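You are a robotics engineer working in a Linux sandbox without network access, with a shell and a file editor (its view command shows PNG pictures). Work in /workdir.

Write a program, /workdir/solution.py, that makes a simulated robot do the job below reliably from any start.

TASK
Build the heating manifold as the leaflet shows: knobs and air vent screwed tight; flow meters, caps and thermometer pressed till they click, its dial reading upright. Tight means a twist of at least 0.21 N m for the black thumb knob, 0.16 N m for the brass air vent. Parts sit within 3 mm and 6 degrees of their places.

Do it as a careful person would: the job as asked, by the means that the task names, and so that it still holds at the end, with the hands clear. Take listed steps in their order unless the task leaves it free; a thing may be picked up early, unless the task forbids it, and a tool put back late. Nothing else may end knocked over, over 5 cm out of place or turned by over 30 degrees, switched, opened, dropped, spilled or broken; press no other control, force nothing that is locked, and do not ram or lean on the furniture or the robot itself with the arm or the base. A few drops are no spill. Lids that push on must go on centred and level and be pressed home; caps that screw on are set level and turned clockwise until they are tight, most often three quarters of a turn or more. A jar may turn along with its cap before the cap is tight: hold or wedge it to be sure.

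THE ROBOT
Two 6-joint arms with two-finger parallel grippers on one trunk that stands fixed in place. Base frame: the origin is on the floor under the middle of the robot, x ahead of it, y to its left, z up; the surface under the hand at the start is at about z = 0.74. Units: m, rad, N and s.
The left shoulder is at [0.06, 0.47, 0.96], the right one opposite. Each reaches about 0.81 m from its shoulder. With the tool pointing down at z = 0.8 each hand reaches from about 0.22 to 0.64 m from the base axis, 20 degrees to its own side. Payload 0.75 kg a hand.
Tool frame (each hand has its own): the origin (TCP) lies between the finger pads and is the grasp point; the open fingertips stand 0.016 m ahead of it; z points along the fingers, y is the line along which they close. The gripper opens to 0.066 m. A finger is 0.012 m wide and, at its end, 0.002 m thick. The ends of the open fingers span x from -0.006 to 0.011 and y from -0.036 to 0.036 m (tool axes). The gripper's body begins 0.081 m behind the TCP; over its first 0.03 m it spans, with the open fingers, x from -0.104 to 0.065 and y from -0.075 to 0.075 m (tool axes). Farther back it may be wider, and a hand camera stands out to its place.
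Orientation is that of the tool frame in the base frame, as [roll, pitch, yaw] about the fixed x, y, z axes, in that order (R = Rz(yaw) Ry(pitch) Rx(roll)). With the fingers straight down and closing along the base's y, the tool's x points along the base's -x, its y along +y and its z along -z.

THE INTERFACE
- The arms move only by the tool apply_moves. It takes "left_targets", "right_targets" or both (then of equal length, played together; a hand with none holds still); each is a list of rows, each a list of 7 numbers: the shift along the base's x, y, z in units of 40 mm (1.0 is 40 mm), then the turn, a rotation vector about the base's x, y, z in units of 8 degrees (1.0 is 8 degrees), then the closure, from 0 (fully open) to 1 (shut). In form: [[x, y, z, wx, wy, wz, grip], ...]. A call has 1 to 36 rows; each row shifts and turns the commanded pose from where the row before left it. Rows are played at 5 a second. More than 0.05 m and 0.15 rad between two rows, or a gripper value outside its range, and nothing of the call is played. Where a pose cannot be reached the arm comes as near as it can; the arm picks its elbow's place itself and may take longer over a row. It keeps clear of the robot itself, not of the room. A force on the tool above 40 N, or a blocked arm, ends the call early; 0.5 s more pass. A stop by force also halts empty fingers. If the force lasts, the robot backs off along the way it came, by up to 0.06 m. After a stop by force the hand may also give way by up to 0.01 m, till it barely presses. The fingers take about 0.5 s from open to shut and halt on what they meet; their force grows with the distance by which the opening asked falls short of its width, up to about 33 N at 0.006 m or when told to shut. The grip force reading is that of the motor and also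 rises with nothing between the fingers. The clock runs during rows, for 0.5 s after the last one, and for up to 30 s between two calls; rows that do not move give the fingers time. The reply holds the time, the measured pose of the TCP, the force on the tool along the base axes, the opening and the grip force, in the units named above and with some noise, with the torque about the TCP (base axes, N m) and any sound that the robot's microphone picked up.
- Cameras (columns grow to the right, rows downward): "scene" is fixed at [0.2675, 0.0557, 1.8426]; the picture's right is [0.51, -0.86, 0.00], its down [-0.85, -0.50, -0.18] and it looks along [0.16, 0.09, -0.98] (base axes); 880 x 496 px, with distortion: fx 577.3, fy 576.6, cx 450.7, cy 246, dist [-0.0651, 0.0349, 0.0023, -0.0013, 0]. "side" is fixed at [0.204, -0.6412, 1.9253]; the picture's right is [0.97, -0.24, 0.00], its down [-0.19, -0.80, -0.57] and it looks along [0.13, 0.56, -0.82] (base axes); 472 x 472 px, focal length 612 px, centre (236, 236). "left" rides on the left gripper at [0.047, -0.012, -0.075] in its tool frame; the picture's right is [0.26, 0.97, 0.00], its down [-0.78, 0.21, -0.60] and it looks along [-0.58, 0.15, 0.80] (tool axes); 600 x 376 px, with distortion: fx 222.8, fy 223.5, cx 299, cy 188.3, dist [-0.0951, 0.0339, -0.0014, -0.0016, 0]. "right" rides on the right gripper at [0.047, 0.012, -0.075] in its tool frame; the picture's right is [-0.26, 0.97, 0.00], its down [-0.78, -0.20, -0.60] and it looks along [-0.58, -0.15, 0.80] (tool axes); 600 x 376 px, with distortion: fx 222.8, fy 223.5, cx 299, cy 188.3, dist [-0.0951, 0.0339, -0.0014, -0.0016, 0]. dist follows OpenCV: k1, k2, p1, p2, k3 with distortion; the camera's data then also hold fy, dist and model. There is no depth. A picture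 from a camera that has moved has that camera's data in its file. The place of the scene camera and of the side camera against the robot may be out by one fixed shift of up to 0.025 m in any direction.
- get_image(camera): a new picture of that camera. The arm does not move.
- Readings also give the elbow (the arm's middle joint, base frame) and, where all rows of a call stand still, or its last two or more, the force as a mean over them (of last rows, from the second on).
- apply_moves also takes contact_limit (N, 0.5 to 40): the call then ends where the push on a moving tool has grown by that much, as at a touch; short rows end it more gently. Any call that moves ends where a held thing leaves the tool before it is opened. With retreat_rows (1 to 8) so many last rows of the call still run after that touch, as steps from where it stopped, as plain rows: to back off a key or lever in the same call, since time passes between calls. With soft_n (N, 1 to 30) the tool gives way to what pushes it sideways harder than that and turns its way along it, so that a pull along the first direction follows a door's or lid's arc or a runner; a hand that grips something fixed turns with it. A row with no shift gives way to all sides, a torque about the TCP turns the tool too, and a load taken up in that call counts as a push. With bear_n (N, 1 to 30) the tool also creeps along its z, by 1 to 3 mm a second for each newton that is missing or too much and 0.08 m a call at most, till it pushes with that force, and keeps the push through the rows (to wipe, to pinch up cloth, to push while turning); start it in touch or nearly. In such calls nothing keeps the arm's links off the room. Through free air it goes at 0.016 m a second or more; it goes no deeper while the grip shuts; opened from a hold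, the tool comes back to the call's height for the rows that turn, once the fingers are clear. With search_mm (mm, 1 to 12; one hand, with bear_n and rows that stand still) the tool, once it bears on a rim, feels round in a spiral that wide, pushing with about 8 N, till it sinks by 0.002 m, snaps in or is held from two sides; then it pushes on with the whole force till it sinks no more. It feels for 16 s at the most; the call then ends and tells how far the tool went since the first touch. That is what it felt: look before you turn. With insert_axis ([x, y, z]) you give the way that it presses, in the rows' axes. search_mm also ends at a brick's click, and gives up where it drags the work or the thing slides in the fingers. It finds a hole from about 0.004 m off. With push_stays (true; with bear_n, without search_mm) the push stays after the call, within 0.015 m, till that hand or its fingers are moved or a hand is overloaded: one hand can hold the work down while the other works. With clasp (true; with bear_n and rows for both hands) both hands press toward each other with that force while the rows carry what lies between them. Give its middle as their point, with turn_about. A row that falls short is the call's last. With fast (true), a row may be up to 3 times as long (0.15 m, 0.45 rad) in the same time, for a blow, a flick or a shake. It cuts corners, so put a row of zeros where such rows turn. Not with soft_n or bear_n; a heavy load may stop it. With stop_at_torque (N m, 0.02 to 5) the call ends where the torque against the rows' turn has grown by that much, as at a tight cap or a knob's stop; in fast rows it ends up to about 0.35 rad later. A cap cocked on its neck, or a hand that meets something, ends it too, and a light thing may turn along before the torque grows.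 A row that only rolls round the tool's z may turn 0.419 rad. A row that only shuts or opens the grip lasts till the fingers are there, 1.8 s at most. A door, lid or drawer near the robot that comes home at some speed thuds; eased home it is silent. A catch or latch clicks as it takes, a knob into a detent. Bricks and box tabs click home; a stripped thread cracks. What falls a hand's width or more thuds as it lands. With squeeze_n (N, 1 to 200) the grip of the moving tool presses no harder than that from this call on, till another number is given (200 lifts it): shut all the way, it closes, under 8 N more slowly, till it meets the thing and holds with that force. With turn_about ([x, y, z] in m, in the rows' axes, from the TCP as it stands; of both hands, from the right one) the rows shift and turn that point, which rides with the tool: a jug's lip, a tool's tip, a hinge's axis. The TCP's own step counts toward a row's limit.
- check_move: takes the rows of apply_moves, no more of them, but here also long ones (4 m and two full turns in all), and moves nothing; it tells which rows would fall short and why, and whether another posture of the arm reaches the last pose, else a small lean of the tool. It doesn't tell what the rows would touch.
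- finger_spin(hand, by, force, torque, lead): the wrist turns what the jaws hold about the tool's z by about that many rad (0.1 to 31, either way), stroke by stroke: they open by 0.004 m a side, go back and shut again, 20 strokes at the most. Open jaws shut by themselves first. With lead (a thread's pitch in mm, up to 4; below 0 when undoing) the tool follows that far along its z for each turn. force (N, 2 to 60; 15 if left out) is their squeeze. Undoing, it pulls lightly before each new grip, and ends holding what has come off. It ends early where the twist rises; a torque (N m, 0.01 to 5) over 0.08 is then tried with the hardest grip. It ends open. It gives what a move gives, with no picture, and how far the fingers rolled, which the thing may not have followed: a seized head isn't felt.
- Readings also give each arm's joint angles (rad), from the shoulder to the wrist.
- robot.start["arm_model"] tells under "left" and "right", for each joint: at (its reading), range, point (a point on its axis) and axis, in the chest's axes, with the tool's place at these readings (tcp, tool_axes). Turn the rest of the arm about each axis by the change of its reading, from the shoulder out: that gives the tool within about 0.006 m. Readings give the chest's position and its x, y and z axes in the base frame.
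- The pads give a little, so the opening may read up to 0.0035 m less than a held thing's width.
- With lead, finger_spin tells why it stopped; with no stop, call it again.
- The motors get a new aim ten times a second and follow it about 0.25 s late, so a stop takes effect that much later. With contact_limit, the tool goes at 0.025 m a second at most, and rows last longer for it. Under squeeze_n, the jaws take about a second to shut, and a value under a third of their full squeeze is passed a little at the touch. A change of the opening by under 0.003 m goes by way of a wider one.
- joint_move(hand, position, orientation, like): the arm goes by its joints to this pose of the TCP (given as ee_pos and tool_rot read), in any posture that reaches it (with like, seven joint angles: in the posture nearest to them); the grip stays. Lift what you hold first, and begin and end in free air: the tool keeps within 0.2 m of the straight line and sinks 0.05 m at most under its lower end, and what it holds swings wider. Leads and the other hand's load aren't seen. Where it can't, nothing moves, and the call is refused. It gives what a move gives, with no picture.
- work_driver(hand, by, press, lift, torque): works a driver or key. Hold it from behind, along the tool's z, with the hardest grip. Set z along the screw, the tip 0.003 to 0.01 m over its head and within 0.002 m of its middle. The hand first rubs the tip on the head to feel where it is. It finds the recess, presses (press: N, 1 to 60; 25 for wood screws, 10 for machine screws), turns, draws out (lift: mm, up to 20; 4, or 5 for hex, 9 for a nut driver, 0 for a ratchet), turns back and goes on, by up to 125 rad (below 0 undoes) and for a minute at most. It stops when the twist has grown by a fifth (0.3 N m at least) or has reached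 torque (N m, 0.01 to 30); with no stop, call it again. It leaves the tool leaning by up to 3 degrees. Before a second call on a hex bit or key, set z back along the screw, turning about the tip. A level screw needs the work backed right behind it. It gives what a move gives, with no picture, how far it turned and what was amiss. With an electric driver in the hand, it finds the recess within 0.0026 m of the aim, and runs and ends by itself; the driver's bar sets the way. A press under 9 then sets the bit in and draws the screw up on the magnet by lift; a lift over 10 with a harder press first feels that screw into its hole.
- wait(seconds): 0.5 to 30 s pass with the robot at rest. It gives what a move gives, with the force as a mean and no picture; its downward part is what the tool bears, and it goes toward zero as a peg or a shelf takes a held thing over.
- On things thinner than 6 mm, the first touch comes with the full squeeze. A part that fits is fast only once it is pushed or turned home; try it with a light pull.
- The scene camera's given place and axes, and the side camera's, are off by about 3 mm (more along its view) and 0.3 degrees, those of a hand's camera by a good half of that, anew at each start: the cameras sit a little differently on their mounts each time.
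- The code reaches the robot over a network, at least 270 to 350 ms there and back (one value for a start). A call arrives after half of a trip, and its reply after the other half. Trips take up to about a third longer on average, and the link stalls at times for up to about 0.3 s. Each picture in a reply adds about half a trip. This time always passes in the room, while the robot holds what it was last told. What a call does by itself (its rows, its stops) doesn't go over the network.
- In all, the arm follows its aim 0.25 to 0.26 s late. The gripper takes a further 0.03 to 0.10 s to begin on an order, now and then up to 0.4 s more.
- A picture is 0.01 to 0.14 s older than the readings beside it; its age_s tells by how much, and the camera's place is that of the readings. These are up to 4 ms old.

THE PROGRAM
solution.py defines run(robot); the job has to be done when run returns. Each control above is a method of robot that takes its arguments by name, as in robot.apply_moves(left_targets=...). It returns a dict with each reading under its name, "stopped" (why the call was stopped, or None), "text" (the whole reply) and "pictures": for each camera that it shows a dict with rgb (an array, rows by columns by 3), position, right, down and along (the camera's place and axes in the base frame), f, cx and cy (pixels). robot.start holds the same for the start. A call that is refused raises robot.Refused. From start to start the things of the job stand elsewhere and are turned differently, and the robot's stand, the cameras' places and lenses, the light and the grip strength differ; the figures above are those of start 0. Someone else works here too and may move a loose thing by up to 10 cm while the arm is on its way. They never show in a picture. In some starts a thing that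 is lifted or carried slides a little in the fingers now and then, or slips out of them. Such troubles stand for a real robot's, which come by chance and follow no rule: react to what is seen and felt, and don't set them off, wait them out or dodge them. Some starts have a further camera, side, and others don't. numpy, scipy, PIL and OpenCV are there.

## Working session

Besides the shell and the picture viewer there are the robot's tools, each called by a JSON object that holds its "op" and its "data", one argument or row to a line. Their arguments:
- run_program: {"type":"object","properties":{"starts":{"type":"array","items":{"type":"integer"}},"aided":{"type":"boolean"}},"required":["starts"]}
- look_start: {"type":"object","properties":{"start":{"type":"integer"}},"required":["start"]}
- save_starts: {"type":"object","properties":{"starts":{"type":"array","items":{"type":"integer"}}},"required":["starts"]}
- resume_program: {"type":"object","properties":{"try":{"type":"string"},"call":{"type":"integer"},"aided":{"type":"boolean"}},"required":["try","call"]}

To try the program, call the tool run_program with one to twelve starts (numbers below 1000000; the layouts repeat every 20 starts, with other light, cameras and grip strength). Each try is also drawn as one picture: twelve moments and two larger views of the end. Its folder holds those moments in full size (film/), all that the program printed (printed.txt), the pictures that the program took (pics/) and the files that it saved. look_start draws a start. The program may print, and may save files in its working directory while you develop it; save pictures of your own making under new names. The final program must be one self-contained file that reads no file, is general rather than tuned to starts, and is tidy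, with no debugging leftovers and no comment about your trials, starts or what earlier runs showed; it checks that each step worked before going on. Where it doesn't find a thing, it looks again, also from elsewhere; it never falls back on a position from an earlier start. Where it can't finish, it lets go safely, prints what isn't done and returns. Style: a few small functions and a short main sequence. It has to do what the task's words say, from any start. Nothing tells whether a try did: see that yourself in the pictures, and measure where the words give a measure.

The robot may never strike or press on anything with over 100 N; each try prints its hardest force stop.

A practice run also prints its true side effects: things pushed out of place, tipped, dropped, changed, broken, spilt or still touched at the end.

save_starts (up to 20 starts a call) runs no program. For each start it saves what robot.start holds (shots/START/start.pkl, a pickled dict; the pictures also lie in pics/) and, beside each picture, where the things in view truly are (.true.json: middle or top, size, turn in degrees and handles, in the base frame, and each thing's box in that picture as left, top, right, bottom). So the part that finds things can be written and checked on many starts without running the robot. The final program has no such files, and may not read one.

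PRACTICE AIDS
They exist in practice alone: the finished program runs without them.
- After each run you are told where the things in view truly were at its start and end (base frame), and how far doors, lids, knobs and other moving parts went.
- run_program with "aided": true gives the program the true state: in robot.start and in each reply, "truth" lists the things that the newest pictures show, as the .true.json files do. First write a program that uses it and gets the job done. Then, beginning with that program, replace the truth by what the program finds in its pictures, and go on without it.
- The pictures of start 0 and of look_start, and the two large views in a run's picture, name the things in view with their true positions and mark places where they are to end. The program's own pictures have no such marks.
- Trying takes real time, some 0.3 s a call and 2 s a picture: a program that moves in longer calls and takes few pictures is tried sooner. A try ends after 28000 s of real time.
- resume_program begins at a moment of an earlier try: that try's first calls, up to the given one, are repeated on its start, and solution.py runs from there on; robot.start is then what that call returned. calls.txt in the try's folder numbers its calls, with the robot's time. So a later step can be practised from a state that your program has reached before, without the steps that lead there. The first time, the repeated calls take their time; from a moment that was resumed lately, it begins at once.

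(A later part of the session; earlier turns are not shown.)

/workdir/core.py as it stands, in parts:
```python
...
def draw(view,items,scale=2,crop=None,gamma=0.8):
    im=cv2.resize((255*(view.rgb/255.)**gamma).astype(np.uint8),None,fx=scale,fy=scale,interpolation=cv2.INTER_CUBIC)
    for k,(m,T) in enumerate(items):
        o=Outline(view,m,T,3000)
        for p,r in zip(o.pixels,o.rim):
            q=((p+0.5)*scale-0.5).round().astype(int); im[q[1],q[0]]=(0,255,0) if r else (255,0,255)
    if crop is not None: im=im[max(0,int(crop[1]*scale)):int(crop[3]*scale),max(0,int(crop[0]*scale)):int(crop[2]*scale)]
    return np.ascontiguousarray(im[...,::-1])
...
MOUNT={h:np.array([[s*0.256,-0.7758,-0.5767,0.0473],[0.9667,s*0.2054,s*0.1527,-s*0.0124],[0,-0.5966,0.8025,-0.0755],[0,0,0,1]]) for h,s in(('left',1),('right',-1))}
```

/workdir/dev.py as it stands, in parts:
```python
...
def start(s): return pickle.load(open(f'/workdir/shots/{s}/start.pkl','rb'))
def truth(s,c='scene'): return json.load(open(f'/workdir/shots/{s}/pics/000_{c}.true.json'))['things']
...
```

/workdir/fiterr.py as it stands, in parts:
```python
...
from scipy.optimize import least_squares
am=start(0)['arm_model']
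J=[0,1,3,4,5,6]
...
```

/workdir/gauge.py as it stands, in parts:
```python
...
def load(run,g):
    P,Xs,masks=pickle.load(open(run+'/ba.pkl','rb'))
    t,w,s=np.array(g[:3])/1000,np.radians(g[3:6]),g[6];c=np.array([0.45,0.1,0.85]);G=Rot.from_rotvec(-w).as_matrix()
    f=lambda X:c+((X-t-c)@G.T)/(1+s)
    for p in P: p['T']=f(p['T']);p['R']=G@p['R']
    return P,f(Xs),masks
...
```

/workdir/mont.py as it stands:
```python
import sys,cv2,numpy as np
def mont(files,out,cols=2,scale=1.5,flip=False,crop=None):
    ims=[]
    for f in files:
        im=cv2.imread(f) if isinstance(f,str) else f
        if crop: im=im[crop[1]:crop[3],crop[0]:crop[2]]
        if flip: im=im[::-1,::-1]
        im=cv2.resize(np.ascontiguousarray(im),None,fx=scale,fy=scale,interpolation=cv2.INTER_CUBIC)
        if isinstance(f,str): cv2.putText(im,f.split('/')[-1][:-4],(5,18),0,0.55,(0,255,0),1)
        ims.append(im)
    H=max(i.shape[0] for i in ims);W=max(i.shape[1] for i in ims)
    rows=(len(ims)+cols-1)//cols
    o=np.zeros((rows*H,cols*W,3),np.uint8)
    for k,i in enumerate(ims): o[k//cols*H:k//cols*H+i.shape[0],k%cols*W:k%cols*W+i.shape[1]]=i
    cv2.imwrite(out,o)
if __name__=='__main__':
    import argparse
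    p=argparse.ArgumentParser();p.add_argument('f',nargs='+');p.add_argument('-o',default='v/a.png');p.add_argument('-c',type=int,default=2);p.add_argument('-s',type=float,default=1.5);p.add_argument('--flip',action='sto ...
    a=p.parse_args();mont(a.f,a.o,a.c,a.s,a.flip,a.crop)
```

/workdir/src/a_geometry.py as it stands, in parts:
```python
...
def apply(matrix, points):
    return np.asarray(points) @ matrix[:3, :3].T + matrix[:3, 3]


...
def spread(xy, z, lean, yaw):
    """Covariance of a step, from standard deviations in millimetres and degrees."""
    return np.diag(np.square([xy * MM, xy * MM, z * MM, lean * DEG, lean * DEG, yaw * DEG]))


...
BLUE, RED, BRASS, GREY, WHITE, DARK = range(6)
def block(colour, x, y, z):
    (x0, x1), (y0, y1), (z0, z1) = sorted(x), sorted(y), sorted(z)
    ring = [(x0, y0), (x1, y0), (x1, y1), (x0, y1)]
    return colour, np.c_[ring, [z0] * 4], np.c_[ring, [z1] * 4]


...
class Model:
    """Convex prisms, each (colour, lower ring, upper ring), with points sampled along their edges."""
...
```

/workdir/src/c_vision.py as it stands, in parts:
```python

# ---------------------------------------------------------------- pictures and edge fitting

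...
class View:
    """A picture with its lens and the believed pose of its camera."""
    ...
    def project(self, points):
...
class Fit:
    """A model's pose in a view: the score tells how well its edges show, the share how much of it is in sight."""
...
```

```bash
cd /workdir && cat > /tmp/a.py <<'E'
from core import *
from mont import mont
L=pickle.load(open('runs/005_start20/log.pkl','rb'))
P=[(c,r) for k,c,r in L if k=='pic']
ims=[]
for i in [5,6,7,8,9,10,11,12,15,16,17,18]:
    c,r=P[i];im=np.ascontiguousarray(r['pictures'][c]['rgb'][...,::-1]);cv2.putText(im,str(i),(5,18),0,0.6,(0,255,0),1);ims.append(im)
mont(ims,'v/a.png',3,1.0)
ims=[]
for i in [21,22,23,24,25,27,30,32,33,43,44,45]:
    c,r=P[i];im=np.ascontiguousarray(r['pictures'][c]['rgb'][...,::-1]);cv2.putText(im,str(i),(5,18),0,0.6,(0,255,0),1);ims.append(im)
mont(ims,'v/b.png',3,1.0)
print(start(0).keys()); print(start(0)['arm_model'])
for t in truth(0): print(t)
E
python3 - < /tmp/a.py
```

```text
dict_keys(['stopped', 'text', 'clock', 'left_ee_pos', 'left_tool_rot', 'left_ft_force', 'left_moment', 'left_gripper_width', 'left_grip_force', 'left_joint angles', 'left_elbow', 'right_ee_pos', 'right_tool_rot', 'right_ft_force', 'right_moment', 'right_gripper_width', 'right_grip_force', 'right_joint angles', 'right_elbow', 'chest position', 'chest axes', 'pictures', 'arm_model'])
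{'left': {'at': [0.11414, -0.1946, 0.0, 1.80746, -0.00052, 1.53868, 0.11327], 'range': [[-3.05433, 3.05433], [-1.81514, 1.22173], [0.0, 0.0], [0.03491, 3.10669], [-3.05433, 3.05433], [-1.8326, 2.19911], [-3.05433, 3.05433]], 'point': [[0.06, 0.47, -0.0481], [0.06, 0.47, 0.0], [0.06, 0.47, 0.0], [0.0604, 0.47, 0.3059], [0.2589, 0.4472, 0.2974], [0.3582, 0.4358, 0.2932], [0.3572, 0.436, 0.1885]], 'axis': [[0.0, 0.0, -1.0], [0.1139, 0.9935, 0.0], [0.0, 0.0, 0.0], [0.1139, 0.9935, 0.0], [-0.9926, 0.1138, 0.0421], [0.1139, 0.9935, 0.0005], [0.0098, -0.0016, 1.0]], 'slides': [False, False, False, False, False, False, False], 'tcp': [0.3563, 0.4361, 0.0935], 'tool_axes': [[-1.0, 0.0001, 0.009], [0.0001, 1.0, 0.0016], [-0.009, 0.0016, -1.0]]}, 'right': {'at': [0.98838, 0.67684, 0.0, 0.81542, 0.00175, 1.66696, 0.98332], 'range': [[-3.05433, 3.05433], [-1.81514, 1.22173], [0.0, 0.0], [0.03491, 3.10669], [-3.05433, 3.05433], [-1.8326, 2.19911], [-3.05433, 3.05433]], 'point': [[0.06, -0.47, -0.048], [0.06, -0.47, 0.0], [0.06, -0.47, 0.0], [0.1889, -0.2743, 0.1966], [0.2985, -0.1078, 0.2122], [0.3534, -0.0245, 0.2201], [0.3522, -0.0259, 0.1154]], 'axis': [[0.0, 0.0, 1.0], [-0.8352, 0.55, 0.0], [0.0, 0.0, 0.0], [-0.8352, 0.55, 0.0], [0.5483, 0.8326, 0.0784], [-0.8353, 0.5499, 0.0018], [-0.0112, -0.0138, -0.9998]], 'slides': [False, False, False, False, False, False, False], 'tcp': [0.3512, -0.0273, 0.0204], 'tool_axes': [[-0.9999, -0.0045, 0.0105], [-0.0047, 0.9999, -0.0137], [-0.0104, -0.0138, -0.9999]]}}
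{'name': 'red-banded supply bar', 'centre': [0.374, 0.113, 0.762], 'size': [0.28, 0.045, 0.044], 'yaw': -92.0, 'tilt': 0, 'foot_top_z': [0.74, 0.784], 'box': [394, 235, 496, 309]}
{'name': 'blue-banded return bar', 'centre': [0.29, 0.049, 0.762], 'size': [0.28, 0.045, 0.044], 'yaw': -86.0, 'tilt': 0, 'foot_top_z': [0.74, 0.784], 'box': [396, 296, 537, 379]}
{'name': 'clamp bridge', 'centre': [0.331, -0.21, 0.747], 'size': [0.02, 0.116, 0.015], 'yaw': 17.0, 'tilt': 0, 'foot_top_z': [0.74, 0.755], 'box': [604, 389, 629, 407]}
{'name': 'clamp bridge', 'centre': [0.5, -0.119, 0.747], 'size': [0.02, 0.116, 0.015], 'yaw': 98.0, 'tilt': 0, 'foot_top_z': [0.74, 0.755], 'box': [581, 260, 612, 320]}
{'name': 'brass valve insert', 'centre': [0.367, 0.492, 0.754], 'size': [0.019, 0.019, 0.029], 'yaw': -83.0, 'tilt': 0, 'foot_top_z': [0.74, 0.769], 'box': [282, 184, 294, 194]}
{'name': 'brass valve insert', 'centre': [0.518, 0.265, 0.754], 'size': [0.019, 0.019, 0.029], 'yaw': -8.0, 'tilt': 0, 'foot_top_z': [0.74, 0.769], 'box': [423, 176, 433, 187]}
{'name': 'brass valve insert', 'centre': [0.428, 0.056, 0.754], 'size': [0.019, 0.019, 0.029], 'yaw': -10.0, 'tilt': 0, 'foot_top_z': [0.74, 0.769], 'box': [494, 270, 504, 280]}
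{'name': 'brass valve insert', 'centre': [0.468, 0.516, 0.754], 'size': [0.019, 0.019, 0.029], 'yaw': -95.0, 'tilt': 0, 'foot_top_z': [0.74, 0.769], 'box': [301, 136, 312, 147]}
{'name': 'black thumb knob', 'centre': [0.644, -0.203, 0.749], 'size': [0.029, 0.029, 0.019], 'yaw': 107.0, 'tilt': 0, 'foot_top_z': [0.74, 0.759], 'box': [662, 239, 680, 255]}
{'name': 'black thumb knob', 'centre': [0.64, -0.092, 0.749], 'size': [0.029, 0.029, 0.019], 'yaw': -36.0, 'tilt': 0, 'foot_top_z': [0.74, 0.759], 'box': [611, 212, 627, 228]}
{'name': 'flow meter', 'centre': [0.255, 0.349, 0.769], 'size': [0.023, 0.02, 0.058], 'yaw': 24.0, 'tilt': 0, 'foot_top_z': [0.74, 0.798], 'box': [310, 268, 325, 282]}
{'name': 'blue valve cap', 'centre': [0.515, -0.217, 0.757], 'size': [0.028, 0.028, 0.035], 'yaw': -168.0, 'tilt': 0, 'foot_top_z': [0.74, 0.775], 'box': [637, 300, 658, 317]}
{'name': 'flow meter', 'centre': [0.271, 0.276, 0.769], 'size': [0.023, 0.02, 0.058], 'yaw': 14.0, 'tilt': 0, 'foot_top_z': [0.74, 0.798], 'box': [347, 281, 362, 293]}
{'name': 'blue valve cap', 'centre': [0.639, 0.044, 0.757], 'size': [0.028, 0.028, 0.035], 'yaw': -170.0, 'tilt': 0, 'foot_top_z': [0.74, 0.775], 'box': [549, 176, 566, 195]}
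{'name': 'flow meter', 'centre': [0.286, 0.43, 0.769], 'size': [0.023, 0.02, 0.058], 'yaw': -91.0, 'tilt': 0, 'foot_top_z': [0.74, 0.798], 'box': [282, 232, 297, 246]}
{'name': 'blue valve cap', 'centre': [0.41, -0.175, 0.757], 'size': [0.028, 0.028, 0.035], 'yaw': -148.0, 'tilt': 0, 'foot_top_z': [0.74, 0.775], 'box': [592, 338, 611, 354]}
```

View /workdir/v/a.png

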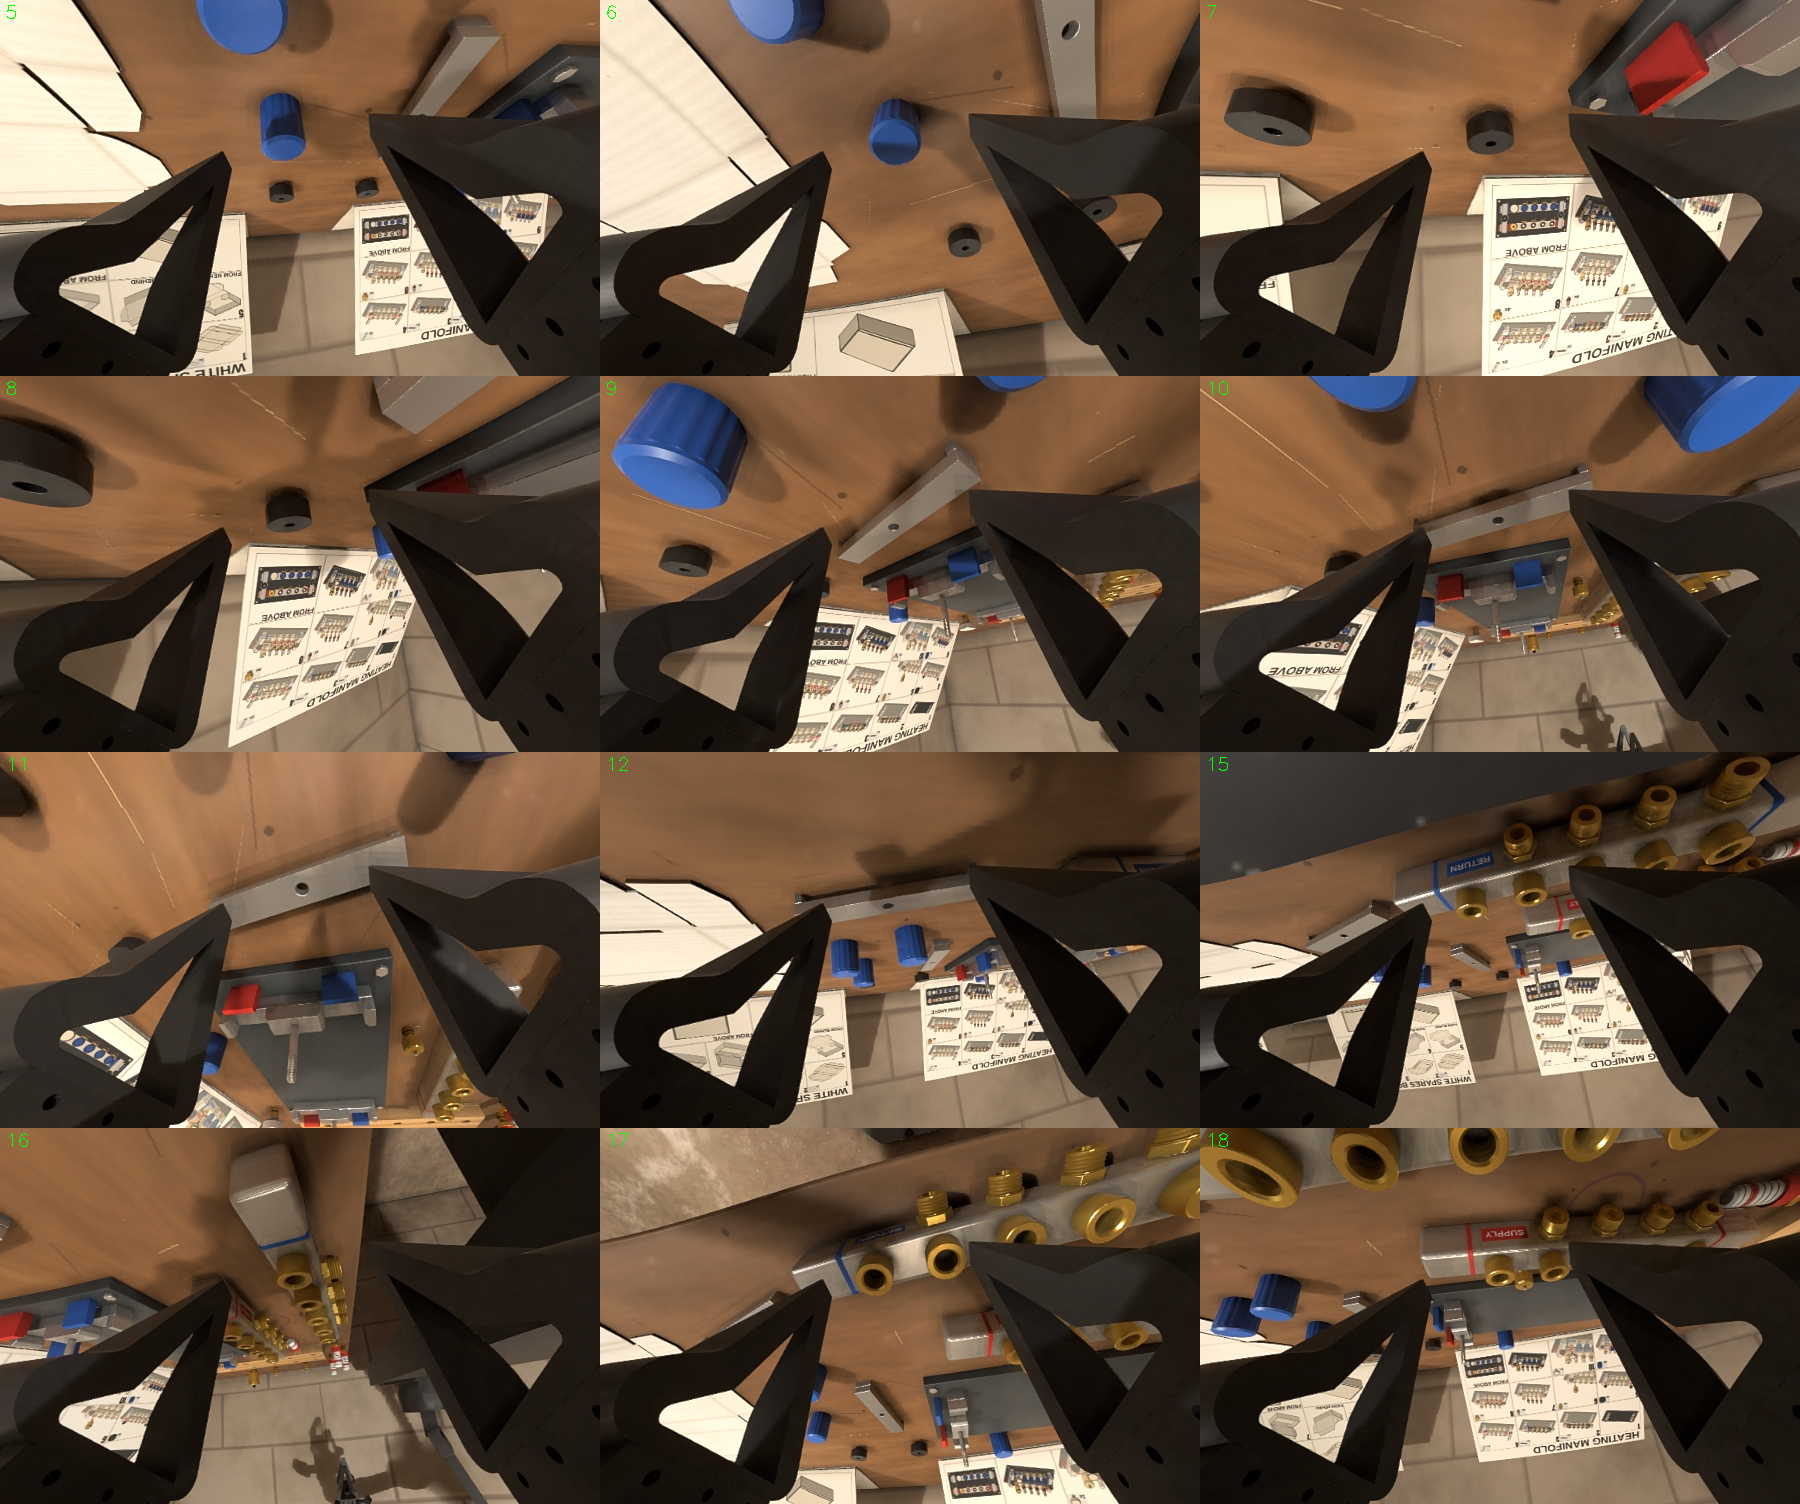

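View /workdir/v/b.png

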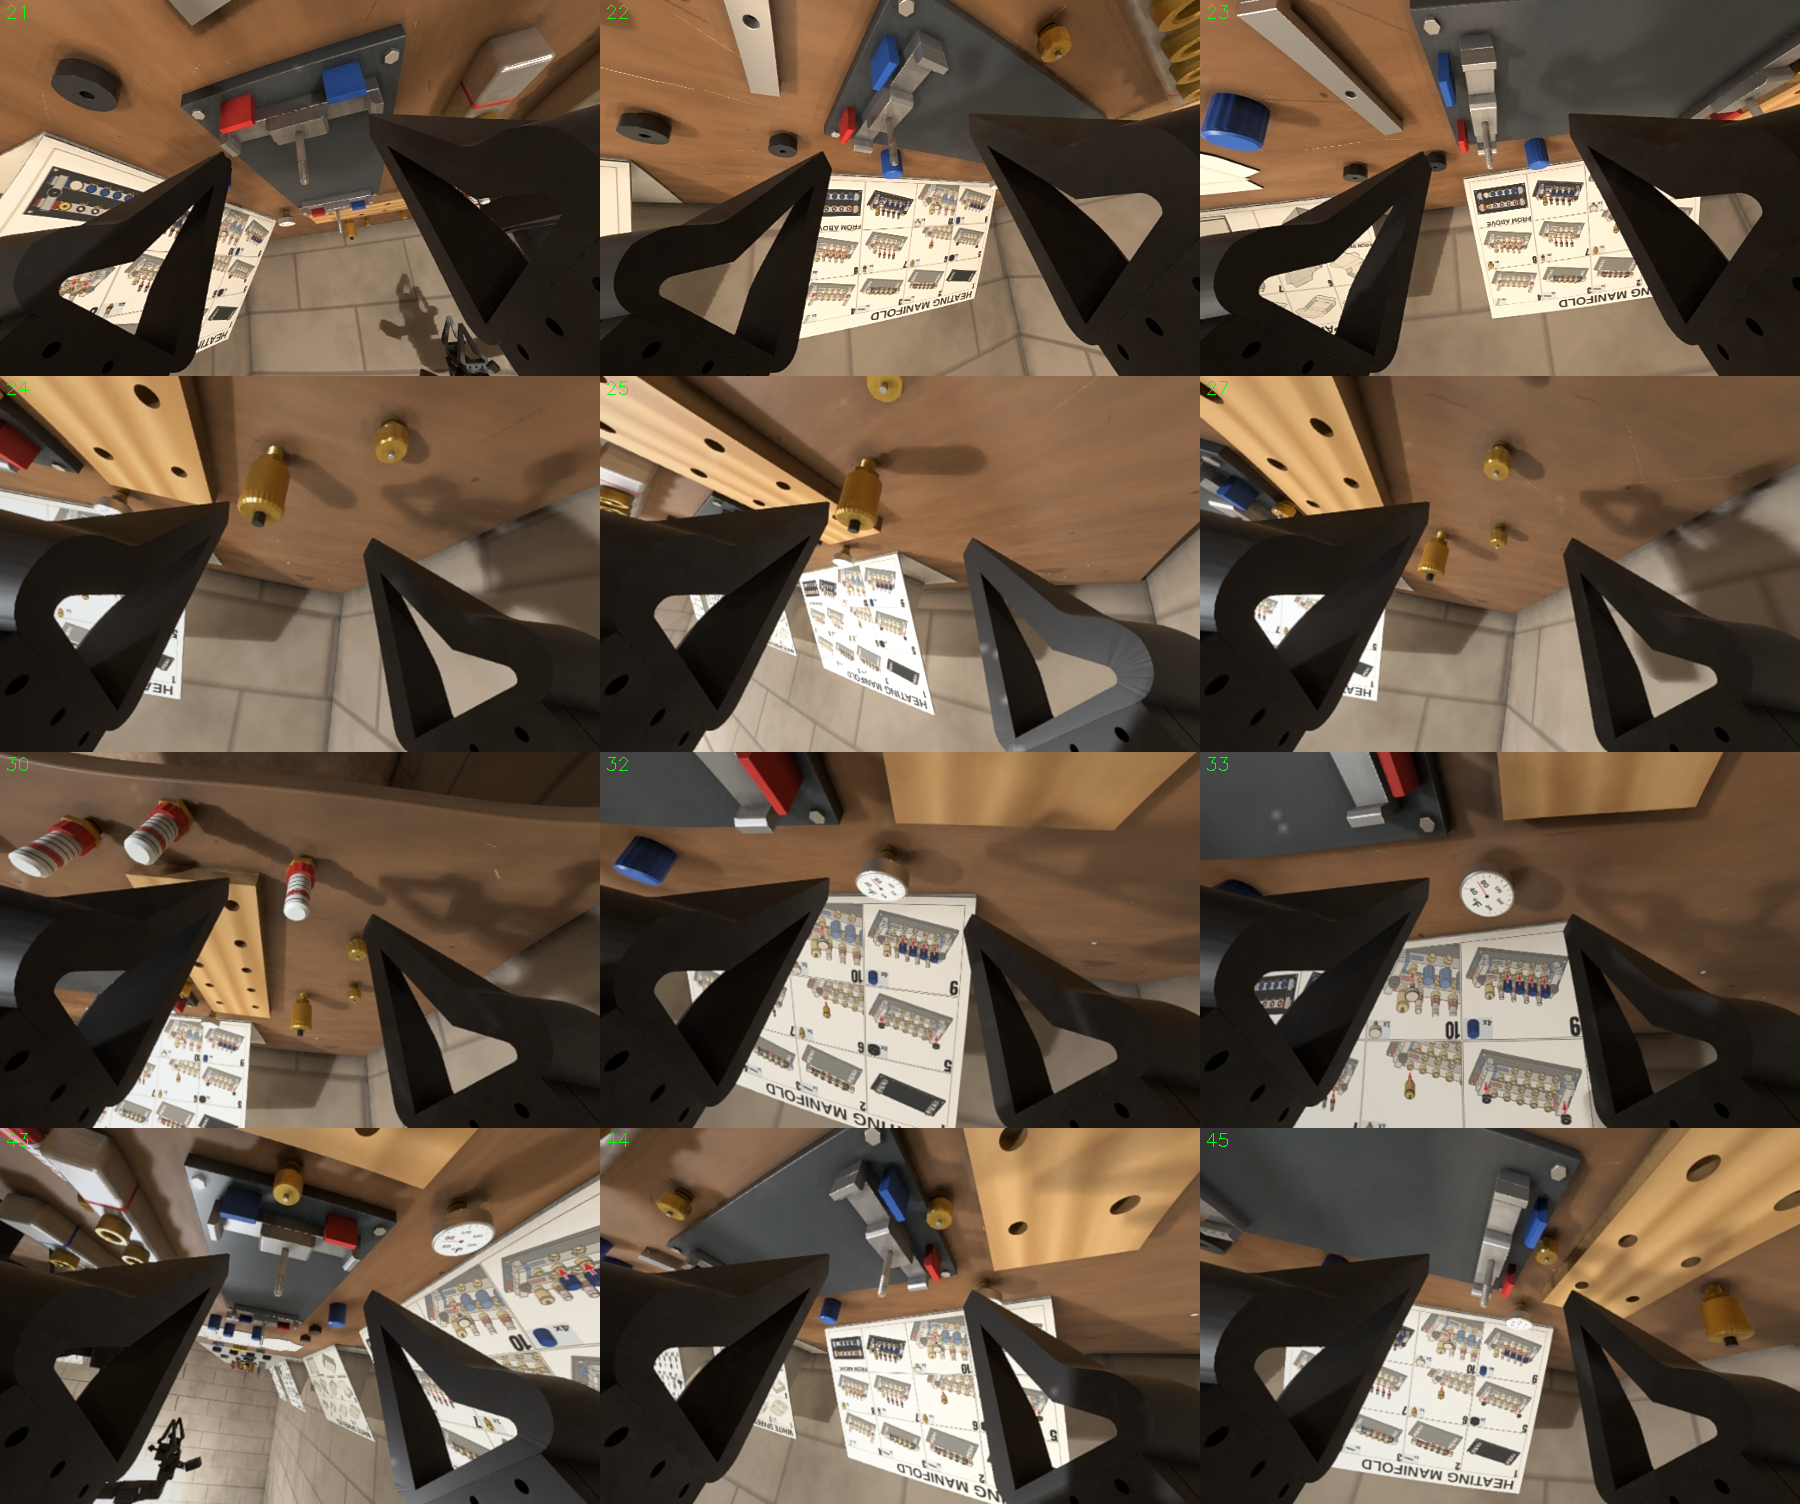

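View /workdir/start0/pics/000_scene.png

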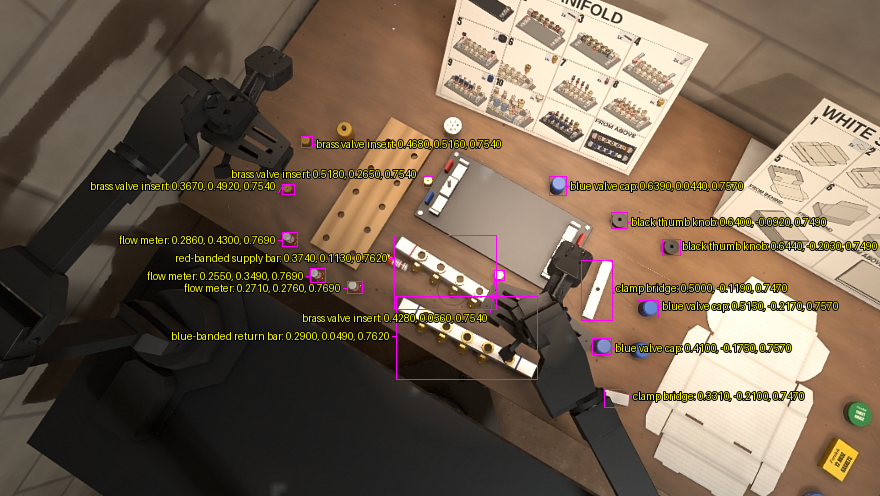

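```bash
cd /workdir && cat > /tmp/a.py <<'E'
from core import *
from mont import mont
L=pickle.load(open('runs/005_start20/log.pkl','rb'))
P=[(c,r) for k,c,r in L if k=='pic']
ims=[]
for i,cr in [(21,(170,10,410,200)),(22,(200,0,440,190)),(23,(180,0,420,190)),(43,(170,10,410,200)),(44,(150,0,390,190)),(45,(180,0,420,190))]:
    c,r=P[i];im=(255*(r['pictures'][c]['rgb'][cr[1]:cr[3],cr[0]:cr[2],::-1]/255.)**0.7).astype(np.uint8);ims.append(im)
mont(ims,'v/a.png',3,2.7)
E
python3 - < /tmp/a.py
```

```text
(no output)
```

View /workdir/v/a.png

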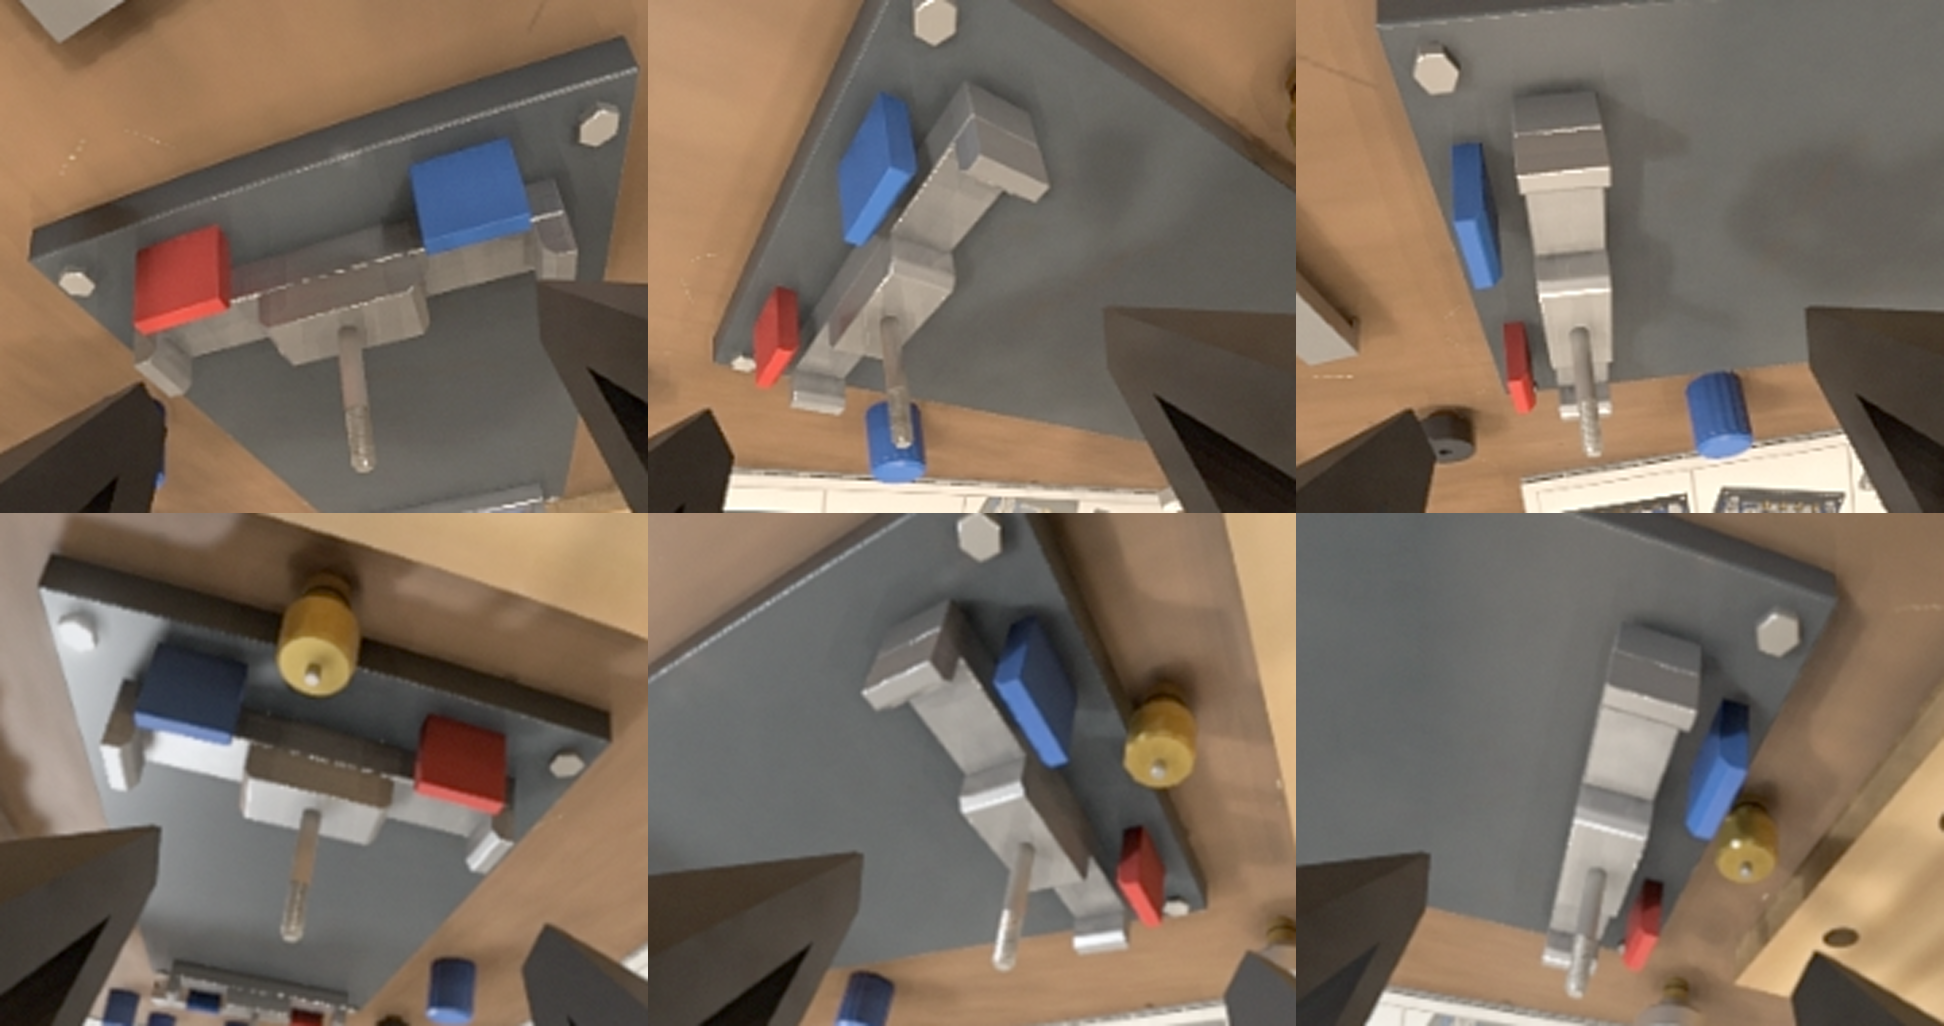

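```bash
cd /workdir && cat > pm.py <<'E'
from core import *
from mont import mont
def taper(colour,lower,upper):
    a=block(colour,lower[0],lower[1],(0,1));b=block(colour,upper[0],upper[1],(0,1))
    lo=a[1].copy();lo[:,2]=lower[2];up=b[1].copy();up[:,2]=upper[2]
    return colour,lo,up
FP=dict(x0=-1.2,x1=9.0,a0=-15.4,a1=20.5,ai=3.9,ao=19.6,tz=15.8,t=0.5,b0=-23,b1=38,bi=6,bo=29,bz=-45,c0=-32,c1=38,ci=8,co=38,cz=-72)
def fingers(p,w,only=False):
    S=[]
    for s in(1,-1):
        y=lambda a,b:(s*(w/2+a),s*(w/2+b))
        secs=[((p['x0'],p['x1']),y(0,p['t']),p['tz']),((p['a0'],p['a1']),y(p['ai'],p['ao']),-25),((p['b0'],p['b1']),y(p['bi'],p['bo']),p['bz']),((p['c0'],p['c1']),y(p['ci'],p['co']),p['cz'])]
        for a,b in list(zip(secs,secs[1:]))[:1 if only else 3]: S.append(taper(DARK,b,a))
    return Model(S)
def load5(run='runs/005_start20'):
    L=pickle.load(open(run+'/log.pkl','rb'))
    return [(c,r) for k,c,r in L if k=='pic']
E
cat > /tmp/a.py <<'E'
from pm import *
P=load5();ims=[]
for i in [0,2,4,53,55,57]:
    c,r=P[i];p=r['pictures'][c];v=View(p,MOUNT[c]);w=r['last'][c+'_gripper_width']*1000
    f=Fit(v,fingers(FP,w,True),np.eye(4),spread(2,2,.2,.2));print(w,(f.place[:3,3]*1000).round(2),f.score)
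    ims.append(draw(v,[(fingers(FP,w),f.place)],1.5,gamma=0.6))
mont(ims,'v/a.png',2,1)
E
python3 - < /tmp/a.py
```

```text
66.10000000000001 [ 2.06 -0.25 -3.28] 0.3361488130394461
29.8 [ 2.66 -0.15 -3.56] 0.32266069282310933
0.2 [-0.28 -1.45  0.4 ] 0.16478780644813634
65.9 [-2.41  0.7  -1.19] 0.3986970230755199
30.3 [-3.49  0.91 -2.85] 0.32870218488735714
0.0 [-1.43  2.56 -1.35] 0.20912436429523107
```

View /workdir/v/a.png

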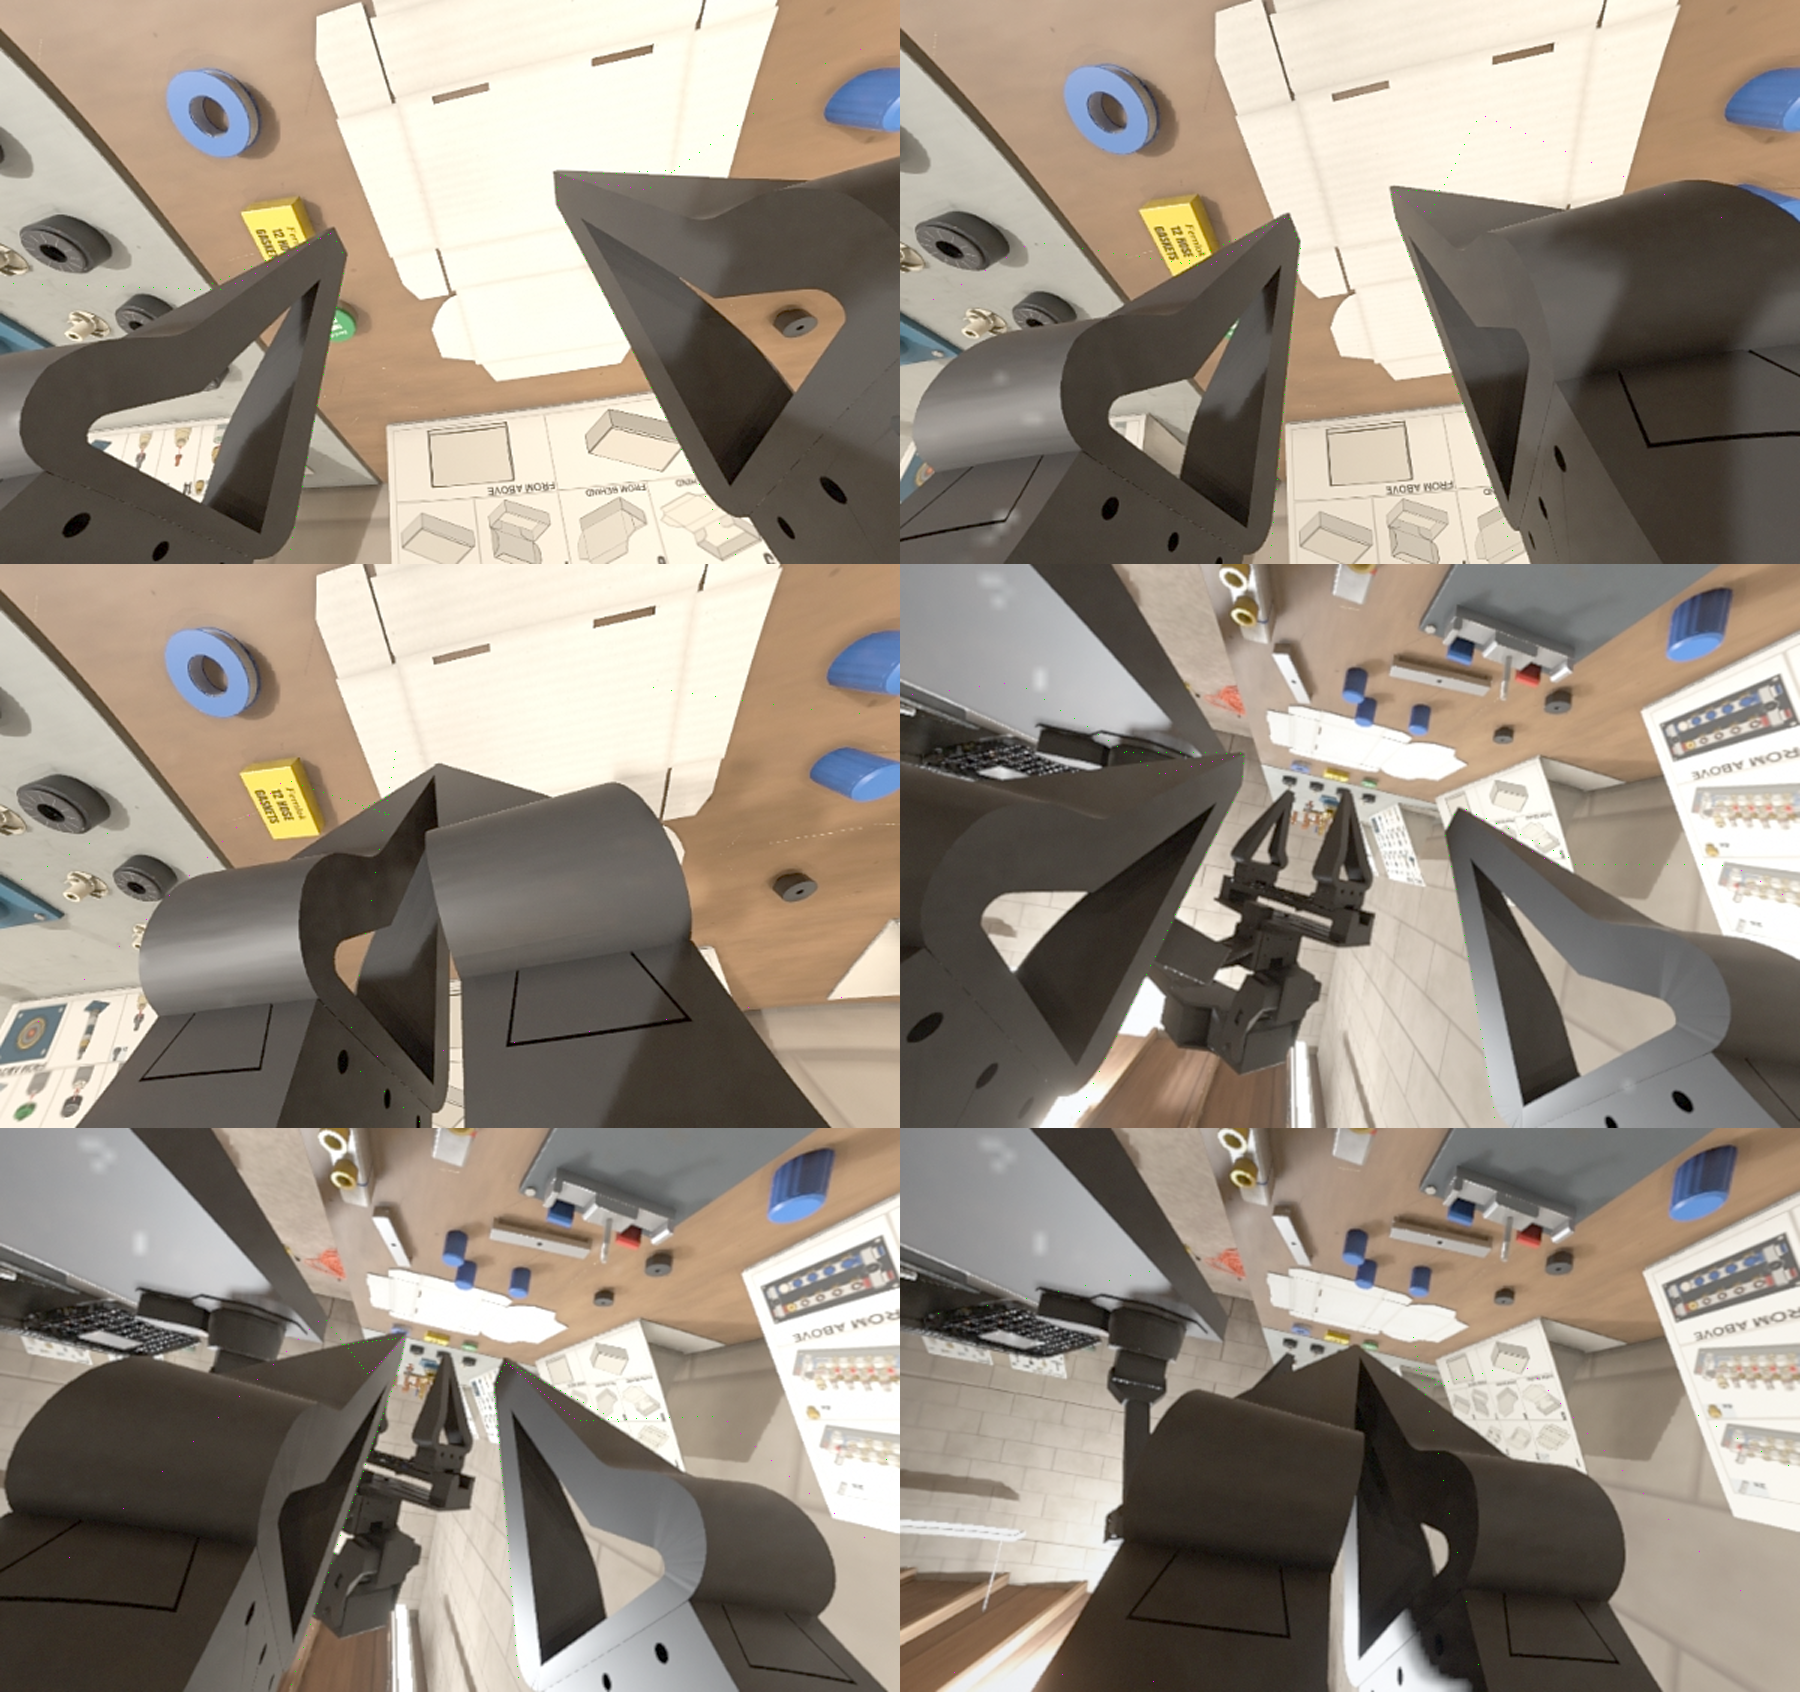

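```bash
cd /workdir && cat > /tmp/a.py <<'E'
from pm import *
P=load5();ims=[]
for i,s in [(0,-1),(0,1),(53,1),(53,-1)]:
    c,r=P[i];p=r['pictures'][c];v=View(p,MOUNT[c]);w=r['last'][c+'_gripper_width']*1000
    f=Fit(v,fingers(FP,w,True),np.eye(4),spread(2,2,.2,.2))
    xs=np.arange(-30,50,0.18);zs=np.arange(25,-85,-0.18);X,Z=np.meshgrid(xs,zs)
    Y=s*(w/2+0.096*(15.8-Z));uv=v.project(apply(f.place,np.stack([X,Y,Z],-1)*MM)).astype(np.float32)
    im=(255*(cv2.remap(p['rgb'],uv[...,0],uv[...,1],cv2.INTER_LINEAR)/255.)**0.5).astype(np.uint8)[...,::-1].copy()
    for x in range(-30,50,10): cv2.line(im,(int((x+30)/.18),0),(int((x+30)/.18),900),(0,200,0),1);cv2.putText(im,str(x),(int((x+30)/.18),12),0,0.4,(0,0,255))
    for z in range(20,-85,-10): cv2.line(im,(0,int((25-z)/.18)),(900,int((25-z)/.18)),(0,200,0),1);cv2.putText(im,str(z),(0,int((25-z)/.18)),0,0.4,(0,0,255))
    ims.append(im)
mont(ims,'v/a.png',4,1)
E
python3 - < /tmp/a.py
```

```text
(no output)
```

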